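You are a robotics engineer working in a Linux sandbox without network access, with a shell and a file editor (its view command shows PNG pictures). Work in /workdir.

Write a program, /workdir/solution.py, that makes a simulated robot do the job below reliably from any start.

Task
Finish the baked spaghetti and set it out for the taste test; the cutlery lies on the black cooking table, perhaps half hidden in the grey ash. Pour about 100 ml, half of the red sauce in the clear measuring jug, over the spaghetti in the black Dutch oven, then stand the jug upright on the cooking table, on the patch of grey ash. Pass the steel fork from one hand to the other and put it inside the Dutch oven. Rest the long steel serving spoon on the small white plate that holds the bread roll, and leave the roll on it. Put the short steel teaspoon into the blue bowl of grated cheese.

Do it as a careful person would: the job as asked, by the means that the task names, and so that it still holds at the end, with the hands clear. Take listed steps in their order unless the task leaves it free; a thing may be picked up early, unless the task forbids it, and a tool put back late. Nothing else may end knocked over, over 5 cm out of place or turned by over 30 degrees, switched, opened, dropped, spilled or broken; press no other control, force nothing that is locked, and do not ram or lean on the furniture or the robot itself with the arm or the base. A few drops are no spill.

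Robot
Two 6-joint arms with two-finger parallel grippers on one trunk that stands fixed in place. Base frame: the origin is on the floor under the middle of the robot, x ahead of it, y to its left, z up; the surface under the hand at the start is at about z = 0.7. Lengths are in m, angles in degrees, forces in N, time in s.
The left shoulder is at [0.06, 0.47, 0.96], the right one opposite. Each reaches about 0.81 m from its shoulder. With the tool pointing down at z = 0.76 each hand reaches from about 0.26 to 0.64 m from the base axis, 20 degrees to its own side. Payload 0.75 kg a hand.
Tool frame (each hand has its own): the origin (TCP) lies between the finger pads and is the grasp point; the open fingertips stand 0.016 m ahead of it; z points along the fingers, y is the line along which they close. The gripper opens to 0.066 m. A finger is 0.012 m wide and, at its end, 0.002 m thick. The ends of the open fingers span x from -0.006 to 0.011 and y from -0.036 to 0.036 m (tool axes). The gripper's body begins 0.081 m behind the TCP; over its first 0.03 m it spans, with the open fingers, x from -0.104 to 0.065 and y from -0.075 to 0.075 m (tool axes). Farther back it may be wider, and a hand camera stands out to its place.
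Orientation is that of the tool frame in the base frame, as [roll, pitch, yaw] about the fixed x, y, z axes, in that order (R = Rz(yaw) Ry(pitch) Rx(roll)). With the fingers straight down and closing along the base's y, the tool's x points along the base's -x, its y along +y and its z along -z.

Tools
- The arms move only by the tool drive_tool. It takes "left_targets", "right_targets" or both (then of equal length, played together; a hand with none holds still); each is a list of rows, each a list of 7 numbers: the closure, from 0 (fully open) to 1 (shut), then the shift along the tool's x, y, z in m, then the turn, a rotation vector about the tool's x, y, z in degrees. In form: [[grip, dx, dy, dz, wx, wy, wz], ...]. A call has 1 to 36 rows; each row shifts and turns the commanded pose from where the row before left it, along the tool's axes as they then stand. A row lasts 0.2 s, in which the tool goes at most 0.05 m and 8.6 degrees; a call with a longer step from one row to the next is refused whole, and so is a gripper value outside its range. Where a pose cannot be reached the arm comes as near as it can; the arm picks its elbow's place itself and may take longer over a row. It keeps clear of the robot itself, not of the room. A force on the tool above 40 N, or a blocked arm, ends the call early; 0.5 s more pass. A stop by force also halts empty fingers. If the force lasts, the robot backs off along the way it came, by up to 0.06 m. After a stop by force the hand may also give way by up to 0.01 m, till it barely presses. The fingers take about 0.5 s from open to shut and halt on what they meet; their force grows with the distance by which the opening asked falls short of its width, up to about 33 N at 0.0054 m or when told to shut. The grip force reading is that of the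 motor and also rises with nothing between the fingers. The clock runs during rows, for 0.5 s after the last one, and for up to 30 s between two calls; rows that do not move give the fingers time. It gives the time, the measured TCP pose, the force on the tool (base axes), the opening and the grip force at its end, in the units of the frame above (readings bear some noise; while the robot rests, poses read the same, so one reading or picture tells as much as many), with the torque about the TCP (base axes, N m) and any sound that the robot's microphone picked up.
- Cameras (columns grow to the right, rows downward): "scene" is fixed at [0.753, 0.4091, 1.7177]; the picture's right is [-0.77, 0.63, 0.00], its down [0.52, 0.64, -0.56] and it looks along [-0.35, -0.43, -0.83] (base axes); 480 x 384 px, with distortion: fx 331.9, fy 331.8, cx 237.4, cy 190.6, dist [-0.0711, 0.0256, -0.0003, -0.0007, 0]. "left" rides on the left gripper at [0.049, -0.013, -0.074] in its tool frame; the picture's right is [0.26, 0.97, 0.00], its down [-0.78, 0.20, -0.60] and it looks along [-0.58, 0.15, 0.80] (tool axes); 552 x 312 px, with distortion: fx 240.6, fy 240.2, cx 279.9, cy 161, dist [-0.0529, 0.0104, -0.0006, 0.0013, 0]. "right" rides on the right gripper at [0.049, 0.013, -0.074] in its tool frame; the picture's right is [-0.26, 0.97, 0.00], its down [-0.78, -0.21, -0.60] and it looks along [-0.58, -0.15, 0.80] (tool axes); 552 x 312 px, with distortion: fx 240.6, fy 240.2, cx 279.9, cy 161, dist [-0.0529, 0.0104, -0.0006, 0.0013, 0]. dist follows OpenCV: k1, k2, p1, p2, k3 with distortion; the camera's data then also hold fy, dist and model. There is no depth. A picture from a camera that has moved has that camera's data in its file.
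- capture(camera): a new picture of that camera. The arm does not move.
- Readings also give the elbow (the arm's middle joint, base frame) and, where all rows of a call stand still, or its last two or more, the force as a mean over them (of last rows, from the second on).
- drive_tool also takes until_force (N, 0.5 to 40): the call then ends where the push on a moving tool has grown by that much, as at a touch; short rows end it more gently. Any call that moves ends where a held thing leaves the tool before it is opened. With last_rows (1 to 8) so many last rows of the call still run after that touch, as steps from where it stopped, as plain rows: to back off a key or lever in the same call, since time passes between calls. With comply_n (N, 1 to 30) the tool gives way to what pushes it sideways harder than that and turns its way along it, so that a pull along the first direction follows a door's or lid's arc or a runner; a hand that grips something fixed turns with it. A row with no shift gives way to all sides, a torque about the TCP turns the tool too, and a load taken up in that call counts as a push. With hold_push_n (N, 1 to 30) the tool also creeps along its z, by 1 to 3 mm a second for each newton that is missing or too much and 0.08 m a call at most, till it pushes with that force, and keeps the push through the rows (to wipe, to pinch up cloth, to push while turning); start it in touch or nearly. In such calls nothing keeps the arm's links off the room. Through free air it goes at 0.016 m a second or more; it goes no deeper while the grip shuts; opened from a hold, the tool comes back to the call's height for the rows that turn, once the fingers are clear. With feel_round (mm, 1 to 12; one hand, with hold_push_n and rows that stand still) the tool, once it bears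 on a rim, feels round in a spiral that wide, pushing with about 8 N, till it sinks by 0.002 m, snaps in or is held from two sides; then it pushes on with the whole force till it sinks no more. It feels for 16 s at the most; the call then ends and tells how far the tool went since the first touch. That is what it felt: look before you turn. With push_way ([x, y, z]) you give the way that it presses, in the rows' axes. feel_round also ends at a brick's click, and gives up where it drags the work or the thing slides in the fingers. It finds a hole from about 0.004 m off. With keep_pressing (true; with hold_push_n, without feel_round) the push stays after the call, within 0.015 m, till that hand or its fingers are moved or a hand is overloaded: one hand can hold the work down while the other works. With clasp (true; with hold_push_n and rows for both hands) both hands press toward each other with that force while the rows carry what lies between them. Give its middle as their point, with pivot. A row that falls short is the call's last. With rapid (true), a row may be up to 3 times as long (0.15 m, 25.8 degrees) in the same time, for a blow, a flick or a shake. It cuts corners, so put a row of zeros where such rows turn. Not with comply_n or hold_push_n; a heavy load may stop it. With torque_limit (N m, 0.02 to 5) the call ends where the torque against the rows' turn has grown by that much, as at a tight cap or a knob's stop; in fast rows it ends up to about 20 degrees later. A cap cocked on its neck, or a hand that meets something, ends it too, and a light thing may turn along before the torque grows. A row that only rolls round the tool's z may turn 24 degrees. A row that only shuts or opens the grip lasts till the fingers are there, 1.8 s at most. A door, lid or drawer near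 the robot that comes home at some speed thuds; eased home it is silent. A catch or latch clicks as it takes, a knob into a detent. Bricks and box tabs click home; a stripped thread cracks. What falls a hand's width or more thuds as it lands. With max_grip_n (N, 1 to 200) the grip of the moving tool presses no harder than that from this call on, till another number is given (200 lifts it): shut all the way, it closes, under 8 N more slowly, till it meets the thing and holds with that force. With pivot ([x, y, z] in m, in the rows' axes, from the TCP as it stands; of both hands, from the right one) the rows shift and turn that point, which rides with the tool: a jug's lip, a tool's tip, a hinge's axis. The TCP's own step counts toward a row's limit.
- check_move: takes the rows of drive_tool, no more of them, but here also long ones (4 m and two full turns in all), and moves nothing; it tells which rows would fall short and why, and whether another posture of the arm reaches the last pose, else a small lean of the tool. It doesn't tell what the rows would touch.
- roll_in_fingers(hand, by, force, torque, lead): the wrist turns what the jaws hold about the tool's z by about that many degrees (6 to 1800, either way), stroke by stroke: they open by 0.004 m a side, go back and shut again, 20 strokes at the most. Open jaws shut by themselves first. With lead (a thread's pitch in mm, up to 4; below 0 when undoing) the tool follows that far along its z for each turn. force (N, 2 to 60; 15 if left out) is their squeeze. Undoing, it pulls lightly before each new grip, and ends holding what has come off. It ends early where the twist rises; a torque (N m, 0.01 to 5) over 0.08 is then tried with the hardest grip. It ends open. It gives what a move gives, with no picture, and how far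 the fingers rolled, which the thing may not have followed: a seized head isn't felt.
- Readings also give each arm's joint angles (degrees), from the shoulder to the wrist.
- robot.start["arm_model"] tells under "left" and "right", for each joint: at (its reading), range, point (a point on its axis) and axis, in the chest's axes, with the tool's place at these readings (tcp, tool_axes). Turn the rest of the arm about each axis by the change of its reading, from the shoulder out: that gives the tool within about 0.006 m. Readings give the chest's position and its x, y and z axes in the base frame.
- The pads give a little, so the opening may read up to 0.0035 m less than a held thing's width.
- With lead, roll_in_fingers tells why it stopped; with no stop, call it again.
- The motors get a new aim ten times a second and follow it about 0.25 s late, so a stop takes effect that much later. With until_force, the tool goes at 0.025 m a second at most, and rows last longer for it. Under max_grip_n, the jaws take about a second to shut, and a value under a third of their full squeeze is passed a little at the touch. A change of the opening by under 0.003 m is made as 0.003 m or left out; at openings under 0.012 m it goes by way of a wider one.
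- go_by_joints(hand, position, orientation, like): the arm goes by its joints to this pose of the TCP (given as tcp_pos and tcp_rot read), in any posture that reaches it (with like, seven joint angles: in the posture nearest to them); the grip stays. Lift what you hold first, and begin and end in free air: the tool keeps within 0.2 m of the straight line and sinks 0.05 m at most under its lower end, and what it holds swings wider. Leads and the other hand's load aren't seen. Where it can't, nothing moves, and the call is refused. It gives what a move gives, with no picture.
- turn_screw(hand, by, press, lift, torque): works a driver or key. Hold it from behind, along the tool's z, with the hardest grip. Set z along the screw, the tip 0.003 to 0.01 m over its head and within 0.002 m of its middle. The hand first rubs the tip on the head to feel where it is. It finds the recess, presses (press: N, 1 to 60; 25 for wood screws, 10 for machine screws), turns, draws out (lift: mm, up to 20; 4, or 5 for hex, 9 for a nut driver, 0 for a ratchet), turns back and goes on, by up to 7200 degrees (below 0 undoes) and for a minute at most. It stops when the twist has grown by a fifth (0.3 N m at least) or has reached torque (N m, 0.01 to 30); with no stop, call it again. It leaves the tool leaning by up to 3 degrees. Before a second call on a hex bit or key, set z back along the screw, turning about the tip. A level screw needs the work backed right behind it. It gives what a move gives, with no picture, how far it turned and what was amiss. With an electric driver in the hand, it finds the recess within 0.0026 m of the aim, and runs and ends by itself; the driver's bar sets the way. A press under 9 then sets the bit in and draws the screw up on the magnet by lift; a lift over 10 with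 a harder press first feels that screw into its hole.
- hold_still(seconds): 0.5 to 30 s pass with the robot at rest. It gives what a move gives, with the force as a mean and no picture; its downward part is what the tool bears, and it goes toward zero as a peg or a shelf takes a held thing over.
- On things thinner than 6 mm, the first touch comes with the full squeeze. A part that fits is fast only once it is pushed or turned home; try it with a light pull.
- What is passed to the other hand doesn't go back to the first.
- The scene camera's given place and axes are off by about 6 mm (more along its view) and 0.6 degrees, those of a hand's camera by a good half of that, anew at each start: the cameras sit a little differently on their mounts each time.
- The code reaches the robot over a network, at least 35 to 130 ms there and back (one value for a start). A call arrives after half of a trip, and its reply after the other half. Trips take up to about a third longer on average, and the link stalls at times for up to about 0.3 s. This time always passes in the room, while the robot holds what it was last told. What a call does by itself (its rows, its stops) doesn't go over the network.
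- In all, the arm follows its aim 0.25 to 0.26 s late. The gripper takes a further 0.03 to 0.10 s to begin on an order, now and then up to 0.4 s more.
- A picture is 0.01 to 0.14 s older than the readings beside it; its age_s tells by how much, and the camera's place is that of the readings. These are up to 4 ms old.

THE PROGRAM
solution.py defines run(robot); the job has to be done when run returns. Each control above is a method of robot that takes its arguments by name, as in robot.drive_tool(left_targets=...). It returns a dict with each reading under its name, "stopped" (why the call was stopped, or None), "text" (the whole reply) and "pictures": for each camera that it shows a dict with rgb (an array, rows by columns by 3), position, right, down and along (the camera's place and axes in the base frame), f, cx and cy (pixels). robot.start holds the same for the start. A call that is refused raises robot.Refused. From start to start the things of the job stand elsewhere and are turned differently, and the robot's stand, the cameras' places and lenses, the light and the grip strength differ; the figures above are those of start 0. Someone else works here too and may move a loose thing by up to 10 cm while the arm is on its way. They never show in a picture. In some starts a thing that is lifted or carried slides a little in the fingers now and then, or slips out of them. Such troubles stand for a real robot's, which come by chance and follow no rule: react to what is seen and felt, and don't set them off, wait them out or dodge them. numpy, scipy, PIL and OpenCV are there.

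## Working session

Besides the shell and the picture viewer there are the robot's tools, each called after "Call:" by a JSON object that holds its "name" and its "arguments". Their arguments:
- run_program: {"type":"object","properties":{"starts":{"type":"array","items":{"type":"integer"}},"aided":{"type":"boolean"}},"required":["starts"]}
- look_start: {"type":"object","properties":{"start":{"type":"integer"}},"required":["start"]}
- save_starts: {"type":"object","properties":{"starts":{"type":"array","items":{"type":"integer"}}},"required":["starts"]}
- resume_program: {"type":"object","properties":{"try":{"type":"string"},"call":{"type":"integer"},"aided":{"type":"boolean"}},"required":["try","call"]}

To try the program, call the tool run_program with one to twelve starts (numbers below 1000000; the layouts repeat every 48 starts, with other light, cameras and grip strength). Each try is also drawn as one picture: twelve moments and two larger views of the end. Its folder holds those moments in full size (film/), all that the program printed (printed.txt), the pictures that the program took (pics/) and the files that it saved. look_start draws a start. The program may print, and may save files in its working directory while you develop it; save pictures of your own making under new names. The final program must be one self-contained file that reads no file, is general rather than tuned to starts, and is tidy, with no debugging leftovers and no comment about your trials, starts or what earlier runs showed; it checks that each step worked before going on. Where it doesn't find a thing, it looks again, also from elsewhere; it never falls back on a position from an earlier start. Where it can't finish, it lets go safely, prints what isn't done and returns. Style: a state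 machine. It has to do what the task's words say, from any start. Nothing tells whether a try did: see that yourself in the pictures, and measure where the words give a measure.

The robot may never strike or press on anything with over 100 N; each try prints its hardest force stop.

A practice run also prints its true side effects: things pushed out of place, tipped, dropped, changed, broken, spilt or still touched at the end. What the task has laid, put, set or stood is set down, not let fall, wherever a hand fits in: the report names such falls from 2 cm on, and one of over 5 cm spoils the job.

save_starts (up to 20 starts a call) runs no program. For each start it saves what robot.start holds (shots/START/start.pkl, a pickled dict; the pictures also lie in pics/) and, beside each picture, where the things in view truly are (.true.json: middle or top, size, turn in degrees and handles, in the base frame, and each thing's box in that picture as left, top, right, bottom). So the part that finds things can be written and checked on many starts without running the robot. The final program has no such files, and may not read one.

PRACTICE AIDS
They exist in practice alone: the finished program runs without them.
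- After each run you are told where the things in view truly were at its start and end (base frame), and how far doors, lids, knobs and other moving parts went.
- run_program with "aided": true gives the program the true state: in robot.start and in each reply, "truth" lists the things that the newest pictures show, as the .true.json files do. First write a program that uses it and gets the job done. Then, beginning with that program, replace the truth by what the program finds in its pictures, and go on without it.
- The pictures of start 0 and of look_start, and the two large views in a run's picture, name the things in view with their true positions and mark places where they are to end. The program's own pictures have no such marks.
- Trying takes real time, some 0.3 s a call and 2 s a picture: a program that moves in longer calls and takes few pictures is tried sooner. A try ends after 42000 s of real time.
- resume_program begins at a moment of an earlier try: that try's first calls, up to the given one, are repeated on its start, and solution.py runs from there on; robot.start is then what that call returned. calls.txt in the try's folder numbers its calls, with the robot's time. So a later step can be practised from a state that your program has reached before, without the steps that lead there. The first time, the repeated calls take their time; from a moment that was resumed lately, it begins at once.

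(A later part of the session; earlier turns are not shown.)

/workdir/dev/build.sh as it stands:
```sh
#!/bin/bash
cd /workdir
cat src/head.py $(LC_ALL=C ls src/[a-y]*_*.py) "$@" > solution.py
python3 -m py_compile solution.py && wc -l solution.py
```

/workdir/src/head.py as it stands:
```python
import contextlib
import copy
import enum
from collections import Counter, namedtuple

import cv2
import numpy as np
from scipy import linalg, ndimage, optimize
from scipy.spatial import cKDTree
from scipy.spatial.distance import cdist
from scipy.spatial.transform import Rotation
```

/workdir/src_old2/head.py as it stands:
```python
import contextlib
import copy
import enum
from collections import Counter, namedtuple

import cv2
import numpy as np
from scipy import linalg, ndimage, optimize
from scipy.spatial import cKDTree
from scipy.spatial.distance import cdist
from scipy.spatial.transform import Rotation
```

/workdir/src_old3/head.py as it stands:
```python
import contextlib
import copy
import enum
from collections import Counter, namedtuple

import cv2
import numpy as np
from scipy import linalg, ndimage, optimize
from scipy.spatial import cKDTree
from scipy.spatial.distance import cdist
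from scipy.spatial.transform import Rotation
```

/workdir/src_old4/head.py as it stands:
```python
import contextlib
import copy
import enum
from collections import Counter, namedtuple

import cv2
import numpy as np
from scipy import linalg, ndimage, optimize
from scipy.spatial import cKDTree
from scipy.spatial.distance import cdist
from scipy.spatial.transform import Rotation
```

```bash
cd /workdir && wc -l src/*.py dev/*.py dev/build.sh && ls runs | tail -5
```

```text
   108 src/a_geometry.py
   307 src/b_views.py
   288 src/c_arm.py
   247 src/d_things.py
   149 src/e_room.py
   261 src/ee_plans.py
   182 src/f_finding.py
   181 src/g_watch.py
   107 src/h_sauce.py
    13 src/head.py
   128 src/i_handling.py
    45 src/ii_pouring.py
   183 src/j_job.py
    14 dev/an.py
     7 dev/cache.py
    35 dev/cam.py
    25 dev/dbg.py
     6 dev/ed.py
    28 dev/exp1.py
    28 dev/exp10.py
    35 dev/exp2.py
    38 dev/exp3.py
    33 dev/exp4.py
    39 dev/exp5.py
    37 dev/exp6.py
    37 dev/exp7.py
    26 dev/exp8.py
    26 dev/exp9.py
    84 dev/exp_core.py
    19 dev/layouts.py
    50 dev/lib.py
    22 dev/mem.py
    15 dev/mont.py
    13 dev/moves.py
     3 dev/nopour.py
    24 dev/pl.py
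    26 dev/quick.py
    11 dev/rec.py
    24 dev/replay.py
    34 dev/rl.py
    15 dev/t1.py
    25 dev/t10.py
    22 dev/t11.py
    10 dev/t12.py
    21 dev/t13.py
    15 dev/t14.py
    19 dev/t16.py
    19 dev/t17.py
    71 dev/t2.py
    10 dev/t20.py
    12 dev/t21.py
    20 dev/t22.py
    15 dev/t23.py
    16 dev/t24.py
    23 dev/t25.py
    14 dev/t26.py
     9 dev/t27.py
     9 dev/t28.py
     8 dev/t29.py
    13 dev/t3.py
    62 dev/t30.py
     8 dev/t31.py
    19 dev/t32.py
    13 dev/t33.py
    11 dev/t34.py
    11 dev/t35.py
    44 dev/t36.py
     8 dev/t37.py
    14 dev/t38.py
    37 dev/t39.py
    16 dev/t4.py
    38 dev/t40.py
    16 dev/t41.py
    13 dev/t42.py
     8 dev/t43.py
     7 dev/t44.py
    12 dev/t45.py
    14 dev/t46.py
    10 dev/t47.py
    16 dev/t48.py
    22 dev/t49.py
    34 dev/t5.py
     8 dev/t50.py
    16 dev/t6.py
     8 dev/t7.py
    39 dev/t8.py
    16 dev/t9.py
    10 dev/tl.py
    14 dev/tm.py
    49 dev/tmp_ed.py
    27 dev/tmp_exp.py
     4 dev/build.sh
  3928 total
021_start41
021_start5
021_start6
021_start7
021_start9
```

```bash
cd /workdir && cat src/head.py src/a_geometry.py src/b_views.py src/c_arm.py
```

```text
import contextlib
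import copy
import enum
from collections import Counter, namedtuple

import cv2
import numpy as np
from scipy import linalg, ndimage, optimize
from scipy.spatial import cKDTree
from scipy.spatial.distance import cdist
from scipy.spatial.transform import Rotation


# ------------------------------------------------------------------ geometry

UP = np.array([0.0, 0.0, 1.0])
TABLE_Z, TABLE_DEPTH = 0.70, 0.39


def unit(v):
    v = np.asarray(v, float)
    return v / np.maximum(np.linalg.norm(v, axis=-1, keepdims=True), 1e-12)


def wrap(degrees):
    return (np.asarray(degrees) + 180.0) % 360.0 - 180.0


def heading(degrees):
    """Level unit vectors with the given bearings."""
    a = np.radians(degrees)
    return np.stack([np.cos(a), np.sin(a), np.zeros_like(a)], -1)


def bearing(v):
    v = np.asarray(v)
    return np.degrees(np.arctan2(v[..., 1], v[..., 0]))


def shift(x, y=None, z=None):
    """Translations as 4 x 4 poses, from vectors or from their three parts."""
    p = np.asarray(x, float) if y is None else np.stack(np.broadcast_arrays(x, y, z), -1)
    T = np.tile(np.eye(4), p.shape[:-1] + (1, 1))
    T[..., :3, 3] = p
    return T


def turn(axis, degrees):
    """Rotations about the x, y or z axis as 4 x 4 poses."""
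    a = np.radians(np.asarray(degrees, float))
    i, j = {"x": (1, 2), "y": (2, 0), "z": (0, 1)}[axis]
    T = np.tile(np.eye(4), a.shape + (1, 1))
    T[..., i, i] = T[..., j, j] = np.cos(a)
    T[..., j, i] = np.sin(a)
    T[..., i, j] = -np.sin(a)
    return T


def make_pose(R, p):
    T = shift(p)
    T[..., :3, :3] = R
    return T


def inverse(T):
    R = np.swapaxes(T[..., :3, :3], -1, -2)
    return make_pose(R, -(R @ T[..., :3, 3:])[..., 0])


def carry(T, points):
    """Points (n x 3) taken through one pose or many."""
    return np.asarray(points) @ np.swapaxes(T[..., :3, :3], -1, -2) + T[..., None, :3, 3]


def nudged(T, change):
    """Poses shifted by change[:3] and turned about their origins by change[3:] (radians), in base axes."""
    change = np.asarray(change)
    R = Rotation.from_rotvec(change[..., 3:].reshape(-1, 3)).as_matrix().reshape(change.shape[:-1] + (3, 3))
    return make_pose(R @ T[..., :3, :3], T[..., :3, 3] + change[..., :3])


def difference(A, B):
    """The change for which nudged(A, change) is B."""
    R = B[..., :3, :3] @ np.swapaxes(A[..., :3, :3], -1, -2)
    spin = Rotation.from_matrix(R.reshape(-1, 3, 3)).as_rotvec().reshape(R.shape[:-1])
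    return np.concatenate([B[..., :3, 3] - A[..., :3, 3], spin], -1)


def apart(A, B):
    """Distance (m) and angle (degrees) between poses."""
    change = difference(A, B)
    return np.linalg.norm(change[..., :3], axis=-1), np.degrees(np.linalg.norm(change[..., 3:], axis=-1))


def line(A, B):
    """Closely spaced poses along the straight way from A to B."""
    distance, angle = apart(A, B)
    count = int(max(distance / 0.008, angle / 2.5)) + 2
    return nudged(A, np.linspace(0, 1, count)[:, None] * difference(A, B))


def through(*poses):
    return np.concatenate([line(A, B) for A, B in zip(poses, poses[1:])])


def raised(T, height):
    return shift(0, 0, height) @ T


def withdrawn(T, distance):
    return T @ shift(0, 0, -distance)


def combinations(*values):
    """All combinations of the values, as one flat array for each argument."""
    return [v.ravel() for v in np.meshgrid(*values, indexing="ij")]


def cheapest(costs, count):
    """The numbers of at most so many of the least finite costs."""
    return np.argsort(costs, kind="stable")[:min(np.isfinite(costs).sum(), count)]
# ------------------------------------------------------------------ pictures

# Ranges of log(red / green), log(green / blue), their difference and the brightness.
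COLOURS = {
    "sauce": [(0.38, 3.0), (-0.2, 1.5), (0.18, 3.0), (0.15, 1.0)],
    "bread": [(0.16, 0.7), (0.14, 0.9), (-0.4, 0.16), (0.25, 1.0)],
    "blue": [(-1.0, -0.10), (-0.35, 0.25), (-1.0, -0.12), (0.05, 1.0)],
    "cheese": [(-0.1, 0.25), (0.08, 0.5), (-0.4, 0.0), (0.15, 0.55)],
    "pale": [(-0.12, 0.25), (-0.15, 0.3), (-0.25, 0.15), (0.30, 1.0)],
    "slate": [(-0.4, -0.02), (-0.35, 0.15), (-0.25, 0.15), (0.05, 0.45)],
    "black": [(-0.5, 0.7), (-0.5, 0.5), (-0.3, 0.5), (-1.0, 0.19)],
}


class View:
    """A picture with its camera. `tool` is the read pose of the hand that carries the camera."""

    def __init__(self, picture, arm=None):
        self.rgb = np.asarray(picture["rgb"])
        self.height, self.width = self.rgb.shape[:2]
        self.K = np.array([[picture["f"], 0, picture["cx"]],
                           [0, picture.get("fy", picture["f"]), picture["cy"]], [0, 0, 1.0]])
        self.dist = np.array(picture.get("dist", np.zeros(5)), float)
        u, _, vt = np.linalg.svd(np.array([picture["right"], picture["down"], picture["along"]]).T)
        camera = make_pose(u @ vt, picture["position"])
        self.arm = arm
        self.tool = arm.read.copy() if arm else camera
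        self.open_view = arm.open_view(arm.opening) if arm else np.ones(self.rgb.shape[:2], np.float32)
        self.uncluttered = self.open_view
        self.basis = arm.error_basis(self.tool) if arm else None
        self.place(self.basis @ arm.error_weights if arm else np.zeros(6))
        self.located = False
        self.colours, self.fields = {}, {}

    def place(self, error):
        """Takes the camera's carrier to be off its reading by `error`."""
        self.error = error
        self.true_tool = nudged(self.tool, error)
        self.pose = self.true_tool @ self.arm.mount if self.arm else self.true_tool
        self.eye = self.pose[:3, 3]

    def local(self, points):
        return (np.asarray(points) - self.eye) @ self.pose[:3, :3]

    def project(self, points):
        return self.to_pixels(self.local(points))

    def to_pixels(self, p):
        depth = np.maximum(p[..., 2], 1e-4)
        x, y = np.clip(p[..., 0] / depth, -3, 3), np.clip(p[..., 1] / depth, -3, 3)
        k1, k2, p1, p2, _ = self.dist
        r2 = x * x + y * y
        radial = 1 + k1 * r2 + k2 * r2 * r2
        u = x * radial + 2 * p1 * x * y + p2 * (r2 + 2 * x * x)
        v = y * radial + p1 * (r2 + 2 * y * y) + 2 * p2 * x * y
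        return np.stack([self.K[0, 0] * u + self.K[0, 2], self.K[1, 1] * v + self.K[1, 2]], -1)

    def slopes(self, pixels):
        pixels = np.asarray(pixels, float).reshape(-1, 1, 2)
        return cv2.undistortPoints(pixels, self.K, self.dist).reshape(-1, 2)

    def rays(self, pixels):
        s = self.slopes(pixels)
        return unit(np.c_[s, np.ones(len(s))] @ self.pose[:3, :3].T)

    def on_level(self, pixels, z):
        rays = self.rays(pixels)
        return self.eye + rays * ((z - self.eye[2]) / np.minimum(rays[:, 2], -1e-3))[:, None]

    def sample(self, image, points):
        """Values of an image of this view at the given points in space; 0 outside the picture."""
        return pick(image, self.project(points))

    def colour(self, name):
        """How well each pixel fits a colour, from -1 to 1; 0 where the view is hidden."""
        if name not in self.colours:
            rgb = cv2.GaussianBlur(self.rgb.astype(np.float32), (0, 0), 0.7) + 6
            warm, yellow = np.log(rgb[..., 0] / rgb[..., 1]), np.log(rgb[..., 1] / rgb[..., 2])
            values = np.stack([warm, yellow, warm - yellow, rgb.max(-1) / 400], -1)
            low, high = np.array(COLOURS[name], np.float32).T
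            inside = np.minimum(values - low, high - values).min(-1)
            self.colours[name] = np.clip(inside / 0.04, -1, 1)
        return self.colours[name] * self.uncluttered

    def edges(self, blur):
        if blur not in self.fields:
            self.fields[blur] = edge_field(self.rgb, self.uncluttered, blur)
        return self.fields[blur]

    def whole(self):
        """This view with all that the fingers do not hide."""
        other = copy.copy(self)
        other.uncluttered, other.fields = self.open_view, {}
        return other

    def without(self, clouds=(), table=None):
        """This view less the known things (clouds of points) and all that is not within the table's border."""
        mask = np.ones(self.rgb.shape[:2], np.uint8)
        for cloud in clouds:
            cloud = cloud[self.local(cloud)[:, 2] > 0.03]
            if len(cloud):
                cv2.fillConvexPoly(mask, cv2.convexHull(self.project(cloud).astype(np.int32)), 0)
        if table is not None:
            pixels = np.stack(np.meshgrid(np.arange(0, self.width, 2), np.arange(0, self.height, 2)), -1)
            spots = carry(inverse(table), self.on_level(pixels + 0.5, TABLE_Z)).reshape(pixels.shape[:2] + (3,))
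            inside = (spots[..., 0] > 0.006) & (spots[..., 0] < TABLE_DEPTH - 0.008) & (spots[..., 1] < -0.006)
            mask &= cv2.resize(inside.astype(np.uint8), (self.width, self.height), interpolation=cv2.INTER_NEAREST)
        other = copy.copy(self)
        other.uncluttered = self.uncluttered * cv2.erode(mask, np.ones((5, 5)))
        other.colours, other.fields = {}, {}
        return other


def edge_field(rgb, usable, blur):
    """The direction of the edge at each pixel as (cos 2a, sin 2a), shortened where the edge is faint."""
    image = np.sqrt(rgb.astype(np.float32) + 8)
    dx, dy = (cv2.Scharr(image, -1, *order, scale=1 / 32) for order in ((1, 0), (0, 1)))
    mean = np.full((1, 3), 1 / 3, np.float32)
    xx, yy, xy = (cv2.transform(a * b, mean) for a, b in ((dx, dx), (dy, dy), (dx, dy)))
    strength = (xx + yy + 0.006) ** 0.75
    field = np.dstack([(yy - xx) / strength * usable, -2 * xy / strength * usable])
    return cv2.GaussianBlur(field, (0, 0), blur)


def doubled(directions):
    """Plane directions as (cos 2a, sin 2a)."""
    x, y = directions[..., 0], directions[..., 1]
    return np.stack([x * x - y * y, 2 * x * y], -1) / (x * x + y * y + 1e-12)[..., None]


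def pick(image, pixels):
    """Interpolated values of an image at pixels (... x 2); 0 outside the picture."""
    shape = pixels.shape[:-1]
    count = int(np.prod(shape))
    flat = np.zeros((-(-max(count, 1) // 1024) * 1024, 2), np.float32)
    flat[:count] = pixels.reshape(-1, 2)
    values = cv2.remap(image, flat.reshape(-1, 1024, 2), None, cv2.INTER_LINEAR)
    return values.reshape((-1,) + image.shape[2:])[:count].reshape(shape + image.shape[2:])


def level_grid(low, high, step, z):
    """Points of a level grid; rows run along x and columns along y."""
    x, y = np.meshgrid(np.arange(low[0], high[0], step), np.arange(low[1], high[1], step), indexing="ij")
    return np.stack([x, y, np.full_like(x, z)], -1)


class TableMap:
    """Landmarks on the table top, by which the true poses of the hands are found.

    The joint readings are some degrees off. Each picture is matched to the landmarks, and a
    bundle adjustment then fits the landmarks, the pictures' poses and each arm's error model.
    """

    LOW, HIGH = (0.17, -0.25), (0.72, 0.50)
    LEVEL, LEVEL_SPREAD, ASH_DEPTH = TABLE_Z + 0.003, 0.004, 0.0062
    SPREAD = np.r_[[0.0015] * 3, [np.radians(0.4)] * 3]
    FOUNDING_VIEWS, LATER_VIEWS = 8, 6

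    def __init__(self, arms):
        self.arms = arms
        self.sift = cv2.SIFT_create(contrastThreshold=0.012)
        self.views = []
        self.points = np.zeros((0, 3))
        self.looks = np.zeros((0, 128), np.float32)
        self.heights = np.zeros(0)
        self.sightings = []

    def features(self, view):
        """Places, looks and likely heights of the marks that a picture shows on the table."""
        def shown(grid, pixels):
            return (pick(view.uncluttered, pixels) > 0.99) & (unit(view.eye - grid)[..., 2] > 0.35)

        step, coarse = 0.001, level_grid(self.LOW, self.HIGH, 0.01, self.LEVEL)
        reached = np.vstack([coarse[shown(coarse, view.project(coarse))], view.eye])
        low, high = np.clip([reached.min(0)[:2] - 0.02, reached.max(0)[:2] + 0.02], self.LOW, self.HIGH)
        grid = level_grid(low, high + 0.01, step, self.LEVEL)
        pixels = np.stack([view.project(row) for row in grid]).astype(np.float32)
        grain = max(view.eye[2] - self.LEVEL, 0.05) / view.K[0, 0]
        grey = cv2.GaussianBlur(cv2.cvtColor(view.rgb, cv2.COLOR_RGB2GRAY), (0, 0), 0.4 * step / grain)
        usable = shown(grid, pixels)
        keys, looks = self.sift.detectAndCompute(pick(grey, pixels), cv2.erode(usable.astype(np.uint8), np.ones((7, 7))))
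        if looks is None:
            return np.zeros((0, 3)), np.zeros((0, 128), np.float32), np.zeros(0)
        cells = np.array([key.pt[::-1] for key in keys])
        rounded, first = np.unique(np.round(cells).astype(int), axis=0, return_index=True)
        points = np.c_[low + cells[first] * step, np.full(len(first), self.LEVEL)]
        ash, seen = (cv2.blur(layer.astype(np.float32), (45, 45))[tuple(rounded.T)]
                     for layer in (usable & (pick(view.colour("pale"), pixels) > 0), usable))
        return points, looks[first], TABLE_Z + self.ASH_DEPTH * (ash / seen) ** 3

    def likest(self, points, looks):
        """For each feature the likest landmark near it, or -1 if one at another place is almost as like."""
        gaps = (looks ** 2).sum(1)[:, None] + (self.looks ** 2).sum(1) - 2 * looks @ self.looks.T
        gaps[cdist(points[:, :2], self.points[:, :2]) > 0.09] = np.inf
        best, least = gaps.argmin(1), gaps.min(1)
        gaps[cdist(self.points[best, :2], self.points[:, :2]) < 0.004] = np.inf
        return np.where(least < np.minimum(0.68 * gaps.min(1), 300 ** 2), best, -1)

    def match(self, points, looks):
        """Pairs (feature, landmark) that look alike and agree on one plane."""
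        if len(points) < 12 or len(self.points) < 12:
            return np.zeros((2, 0), int)
        best = np.concatenate([self.likest(points[k:k + 100], looks[k:k + 100]) for k in range(0, len(points), 100)])
        ours = np.flatnonzero(best >= 0)
        if len(ours) < 12:
            return np.zeros((2, 0), int)
        _, agree = cv2.findHomography(points[ours, :2], self.points[best[ours], :2], cv2.RANSAC, 0.003, maxIters=5000)
        ours = ours[agree[:, 0] > 0] if agree is not None else ours[:0]
        return np.array([ours, best[ours]])

    def add(self, view):
        """Finds the true pose of a view, if it shows enough of the landmarks. The first views found the map."""
        points, looks, heights = self.features(view)
        ours, theirs = self.match(points, looks)
        if self.views and len(ours) < 16:
            return
        if len(self.views) == self.FOUNDING_VIEWS + self.LATER_VIEWS:
            del self.views[self.FOUNDING_VIEWS], self.sightings[self.FOUNDING_VIEWS]
        new = np.setdiff1d(np.arange(len(points) if len(self.views) < self.FOUNDING_VIEWS else 0), ours)
        if len(self.points):
            crowd = cKDTree(self.points).query_ball_point(points[new], 0.01, return_length=True)
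            new = new[crowd < 14]
        marks = np.r_[theirs, len(self.points) + np.arange(len(new))].astype(int)
< truncated lines 345-401 >
...ep)))

        for view, (own, slopes) in zip(views, self.sightings):
            alone = ~np.isin(own, used)
            rays = np.c_[slopes[alone], np.ones(alone.sum())] @ view.pose[:3, :3].T
            self.points[own[alone]] = view.eye + rays * ((self.LEVEL - view.eye[2]) / rays[:, 2:])
        for arm in self.arms:
            own = [view for view in views if view.arm is arm]
            if own:
                weights = [1 / self.SPREAD] * (len(own) - 1) + [2.5 / self.SPREAD]
                basis = np.vstack([view.basis * weight[:, None] for view, weight in zip(own, weights)])
                errors = np.concatenate([view.error * weight for view, weight in zip(own, weights)])
                arm.error_weights = np.linalg.solve(basis.T @ basis + np.eye(basis.shape[1]), basis.T @ errors)

    def prior(self):
        """Inverse covariance of all views' pose errors; views of one arm share its error model."""
        size = 6 * len(self.views)
        spread = np.zeros((size, size))
        for i, a in enumerate(self.views):
            for j, b in enumerate(self.views):
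                block = spread[6 * i:6 * i + 6, 6 * j:6 * j + 6]
                if a.arm is b.arm:
                    block += a.basis @ b.basis.T
                if i == j:
                    block += np.diag(self.SPREAD ** 2)
        return np.linalg.inv(spread)


# ------------------------------------------------------------------ arms

class Setback(Exception):
    """A step did not go as planned. `thing` is a thing that is no longer where it was taken to be."""

    def __init__(self, message, thing=None):
        super().__init__(message)
        self.thing = thing


class Blocked(Setback):
    """An arm has met something unforeseen."""


FULL_OPENING, EMPTY_OPENING = 0.066, 0.0004
TIP, CAMERA = 0.016, (0.047, 0.0, -0.096)
# Cross sections of a finger: tool z, least and greatest tool x, inner and outer face beyond half the opening.
FINGER = np.array([[TIP, -0.002, 0.007, 0.0, 0.004], [-0.030, -0.0183, 0.018, 0.0043, 0.024],
                   [-0.050, -0.025, 0.026, 0.006, 0.038], [-0.081, -0.020, 0.024, 0.006, 0.036]])
PAD = 0.0025
# The gripper's body, cameras and wrist as balls: tool x, y, z and radius.
PALM = np.array([[x, y, -0.099, 0.019] for x in (-0.01, 0.01) for y in np.linspace(-0.058, 0.058, 7)]
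                + [[-0.080, 0, -0.108, 0.031], [-0.045, 0, -0.110, 0.022]]
                + [[CAMERA[0], y, CAMERA[2], 0.019] for y in (-0.012, 0.012)] + [[0, 0, z, 0.038] for z in (-0.135, -0.165, -0.195)])


def finger_section(z):
    return [np.interp(-z, -FINGER[:, 0], FINGER[:, k]) for k in range(1, 5)]


def hand_balls(opening):
    balls = []
    for z in (0.013, 0.007, 0.0, -0.008, -0.018, -0.030, -0.045, -0.062):
        low, high, inner, outer = finger_section(z)
        radius = max((outer - inner) / 2, 0.003)
        balls += [[x, side * (opening + inner + outer) / 2, z, radius]
                  for x in (low + radius * 0.8, high - radius * 0.8) for side in (-1, 1)]
    return np.vstack([balls, PALM])


class Arm:
    """One arm. Poses given to it are true poses of the TCP; it converts them to its own readings."""

    ELBOW = np.array([0.06, 0.0, 0.3])
    FOREARM, HAND = 0.3, 0.1997
    LOWEST = np.array([-170, -95, 30, -160, 14, -169.0])
    HIGHEST = np.array([170, 67, 168, 160, 118, 169.0])
    SAG = np.array([0, 0.9, 0.25, 0, 0, 0])
    FRICTION = np.array([0.18, 0.8, 0.45, 0.25, 0.25, 0.25])

    def __init__(self, robot, name):
        self.robot, self.name = robot, name
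        start = robot.start
        self.shoulder = np.array(start["arm_model"][name]["point"][1]) + start["chest position"]
        self.note(start)
        self.command = self.read.copy()
        self.asked_opening = FULL_OPENING
        self.lag = np.c_[self.SAG, self.FRICTION]
        self.lag_spread = np.eye(2) * (0.3 * self.FRICTION[:, None, None]) ** 2
        self.error_weights = np.zeros(self.error_basis(self.read).shape[-1])
        self.held = self.grips = None
        self.masks, self.mask_margin = {}, 21
        self.camera = View(start["pictures"][name])
        self.mount = inverse(self.read) @ self.camera.pose

    def note(self, reply):
        R = Rotation.from_euler("xyz", reply[self.name + "_tcp_rot"], degrees=True).as_matrix()
        self.read = make_pose(R, reply[self.name + "_tcp_pos"])
        self.opening = reply[self.name + "_gripper_width"]
        self.reply = reply

    # kinematics

    def frames(self, q):
        """The frames of the six joints and of the TCP."""
        q = np.moveaxis(np.asarray(q), -1, 0)
        waist = shift(self.shoulder) @ turn("z", q[0])
        upper = waist @ turn("y", q[1])
        fore = upper @ shift(self.ELBOW) @ turn("y", q[2])
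        roll = fore @ shift(0, 0, self.FOREARM) @ turn("z", q[3])
        wrist = roll @ turn("y", q[4])
        hand = wrist @ turn("z", q[5])
        return waist, upper, fore, roll, wrist, hand, hand @ shift(0, 0, self.HAND)

    def forward(self, q):
        return self.frames(q)[-1]

    def joints(self, T):
        """Joint angles with the elbow up and the wrist bent down; the arm is stretched where T is too far."""
        wrist = T[..., :3, 3] - self.HAND * T[..., :3, 2] - self.shoulder
        upper, offset = np.linalg.norm(self.ELBOW), np.degrees(np.arctan2(self.ELBOW[0], self.ELBOW[2]))
        span = np.linalg.norm(wrist, axis=-1)

        def arccos(x):
            return np.degrees(np.arccos(np.clip(x, -1, 1)))

        waist = bearing(wrist)
        elbow = arccos((span ** 2 - upper ** 2 - self.FOREARM ** 2) / (2 * upper * self.FOREARM)) + offset
        lift = arccos(wrist[..., 2] / span) - arccos((span ** 2 + upper ** 2 - self.FOREARM ** 2) / (2 * upper * span)) - offset
        M = turn("y", -lift - elbow) @ turn("z", -waist) @ T
        twist = np.degrees(np.arctan2(M[..., 2, 1], -M[..., 2, 0]))
        return np.stack([waist, lift, elbow, bearing(M[..., :3, 2]), arccos(M[..., 2, 2]), twist], -1)

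    def leeway(self, q):
        """Degrees left to the nearest joint limit."""
        return np.minimum(q - self.LOWEST, self.HIGHEST - q).min(-1)

    def reach(self, T):
        """The leeway of the joints at true poses."""
        leeway = self.leeway(self.joints(T))
        close = np.abs(leeway) < 20
        leeway[close] = self.leeway(self.joints(self.as_read(T[close])))
        return leeway

    def error_basis(self, T):
        """The ways in which the true pose may differ from a read one, each scaled to its usual size:
        joint offsets, sag of the joints, a misplaced base and a misplaced camera."""
        frames = self.frames(self.joints(T))
        tcp = T[..., :3, 3]
        columns = []

        def swing(axis, pivot, degrees):
            axis = np.broadcast_to(axis, tcp.shape) * np.radians(degrees)
            columns.append(np.concatenate([np.cross(axis, tcp - pivot), axis], -1))

        def slide(axis, metres):
            columns.append(np.concatenate([np.broadcast_to(axis, tcp.shape) * metres, 0 * tcp], -1))

        weight_at = tcp - 0.1 * T[..., :3, 2]
        for frame, along, offset, sag in zip(frames, (2, 1, 1, 2, 1, 2), (1.5, 1.5, 1.5, 3, 2, 2.5), (0, 1, 2, 8, 8, 0)):
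            axis, pivot = frame[..., :3, along], frame[..., :3, 3]
            swing(axis, pivot, offset)
            if sag:
                swing(axis, pivot, sag * (np.cross(weight_at - pivot, -UP) * axis).sum(-1, keepdims=True))
        for k in range(3):
            slide(np.eye(3)[k], 0.007)
            swing(np.eye(3)[k], self.shoulder, 1.2)
            slide(T[..., :3, k], 0.004)
            swing(T[..., :3, k], tcp, 1.0)
        return np.stack(columns, -1)

    def as_true(self, T):
        return nudged(T, self.error_basis(T) @ self.error_weights)

    def as_read(self, T):
        read = T
        for _ in range(2):
            read = nudged(T, -self.error_basis(read) @ self.error_weights)
        return read

    @property
    def pose(self):
        return self.as_true(self.read)

    @property
    def load(self):
        """Points on the held thing, in the tool frame."""
        return carry(inverse(self.held.grip), self.held.shape.rough) if self.held else None

    def balls(self, T, opening=None, load=None):
        """Centres and radii of balls that cover the arm, the hand and a load (points in the tool frame)."""
        hand = hand_balls(max(self.opening, self.asked_opening) if opening is None else opening)
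        if load is not None:
            hand = np.vstack([hand, np.c_[load, np.full(len(load), 0.002)]])
        frames = self.frames(self.joints(T))
        elbow, wrist = frames[2][..., None, :3, 3], frames[3][..., None, :3, 3]
        forearm = elbow + np.linspace(0, 0.87, 8)[:, None] * (wrist - elbow)
        return np.concatenate([carry(T, hand[:, :3]), forearm], -2), np.r_[hand[:, 3], [0.034] * 8]

    def open_view(self, opening):
        """Where the hand's camera sees past the fingers (1) and where not (0)."""
        key = round(opening / 0.002)
        if key not in self.masks:
            mask = np.ones(self.camera.rgb.shape[:2], np.uint8)
            for side in (-1, 1):
                slices = []
                for z in np.linspace(TIP, -0.064, 17):
                    low, high, inner, outer = finger_section(z)
                    corners = [[x, side * (opening / 2 + y), z] for x in (low, high) for y in (inner, outer)]
                    slices.append(self.camera.to_pixels(carry(inverse(self.mount), corners)))
                for pair in zip(slices, slices[1:]):
                    cv2.fillConvexPoly(mask, cv2.convexHull(np.vstack(pair).astype(np.int32)), 0)
            self.masks[key] = cv2.erode(mask, np.ones((self.mask_margin,) * 2)).astype(np.float32)
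        return self.masks[key]

    def remount(self, offset):
        """Corrects the camera's place, given by how much the fingers seem to be off theirs."""
        self.mount = shift(-offset) @ self.mount
        self.masks, self.mask_margin = {}, 7

    # motion

    def take_command(self):
        """Makes the pose at which the arm stands its commanded pose."""
        pose = self.forward(self.joints(self.read) - self.lag[:, 0])
        angles = Rotation.from_matrix(pose[:3, :3]).as_euler("xyz", degrees=True)
        try:
            self.note(self.robot.go_by_joints(hand=self.name, position=pose[:3, 3].tolist(), orientation=angles.tolist(),
                                              like=self.reply[self.name + "_joint angles"]))
            self.command = pose
        except self.robot.Refused:
            self.command = self.read.copy()

    def send(self, commands):
        """Drives through commanded poses, one to a row."""
        for first in range(0, len(commands), 36):
            poses = np.concatenate([[self.command], commands[first:first + 36]])
            steps = inverse(poses[:-1]) @ poses[1:]
            turns = Rotation.from_matrix(steps[:, :3, :3]).as_rotvec(degrees=True)
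            rows = np.c_[np.full(len(steps), 1 - self.asked_opening / FULL_OPENING), steps[:, :3, 3], turns]
            reply = self.robot.drive_tool(**{self.name + "_targets": rows.tolist()})
            self.note(reply)
            self.command = poses[-1]
            stopped, short = reply["stopped"], "out of reach" in reply["text"]
            if stopped or short:
                self.take_command()
            self.check_hold()
            if stopped:
                raise Blocked(f"the {self.name} arm was {stopped}")
            if short:
                raise Setback(f"the {self.name} arm fell short")

    def follow(self, path, pace=1.0, free=True):
        """Moves along true poses at a share of full pace, with a lead against the joints' sag and friction.
        Free moves, which touch nothing, serve to learn both."""
        now = self.joints(self.read)
        q = self.joints(self.as_read(path))
        if self.leeway(q[1:]).min() < min(self.leeway(now), 0) - 4:
            raise Setback(f"the {self.name} arm cannot reach there")
        q += np.linspace(1, 0, len(q))[:, None] ** 4 * wrap(now - q[0])
        poses = self.forward(q)
        distance, angle = apart(poses[:-1], poses[1:])
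        effort = np.maximum(np.maximum(distance / 0.04, angle / 7.2), np.abs(np.diff(q, axis=0)).max(1) / 11.0)
        effort = np.r_[0, np.cumsum(effort / pace + 1e-9)]
        count = int(np.ceil(effort[-1])) + 2
        speed = np.minimum(np.minimum(np.arange(count) + 1, count - np.arange(count)), 3)
        times = np.cumsum(speed) / speed.sum() * effort[-1]
        q = np.stack([np.interp(times, effort, q[:, k]) for k in range(6)], -1)

        sag, friction = self.lag.T
        lead = np.clip((self.joints(self.command) - now + sag) / friction, -1, 1)
        commands, last = [self.command], now
        for row in q:
            lead, last = np.clip(lead + (row - last) / 0.06, -1, 1), row
            aim = self.forward(row - sag + lead * friction)
            distance, angle = apart(commands[-1], aim)
            parts = int(max(distance / 0.046, angle / 8.0)) + 1
            commands += list(nudged(commands[-1], np.outer(np.arange(1, parts + 1) / parts, difference(commands[-1], aim))))
        self.send(np.array(commands[1:]))
        if free:
            self.learn_lag(self.joints(self.read) - q[-1], lead, np.abs(q[-1] - now)[1:].max())

    def learn_lag(self, miss, lead, travel):
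        """One step of a Kalman filter for each joint's sag and friction; both change with the posture."""
        drift = self.FRICTION * (0.08 + 0.008 * min(travel, 40))
        spread = self.lag_spread + np.eye(2) * drift[:, None, None] ** 2
        effect = np.c_[np.ones(6), -lead]
        shared = (spread @ effect[..., None])[..., 0]
        noise = 0.08 ** 2 + ((1 - np.abs(lead)) * self.FRICTION) ** 2
        gain = shared / ((effect * shared).sum(1) + noise)[:, None]
        self.lag += gain * np.clip(miss, -1.5, 1.5)[:, None]
        self.lag[:, 1] = np.clip(self.lag[:, 1], 0.2 * self.FRICTION, 3 * self.FRICTION)
        self.lag_spread = spread - gain[:, :, None] * shared[:, None]

    def settle(self, goal, within):
        """Corrects the pose until the TCP is near the goal."""
        for _ in range(4):
            distance, angle = apart(self.pose, goal)
            if distance < within and angle < within * 700:
                break
            self.follow(line(self.pose, goal), 0.3)

    def set_opening(self, opening):
        self.asked_opening = opening
        self.send(self.command[None])

    def wait(self, seconds):
        self.note(self.robot.hold_still(seconds=seconds))

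    def check_hold(self):
        """Checks by the fingers' opening that what the hand holds is still between them."""
        thing = self.held
        if thing and self.opening < EMPTY_OPENING:
            thing.pose = self.pose @ inverse(thing.grip)
            self.held = thing.grip = None
            raise Setback(f"the {thing.name} has slipped out of the {self.name} hand", thing)
```

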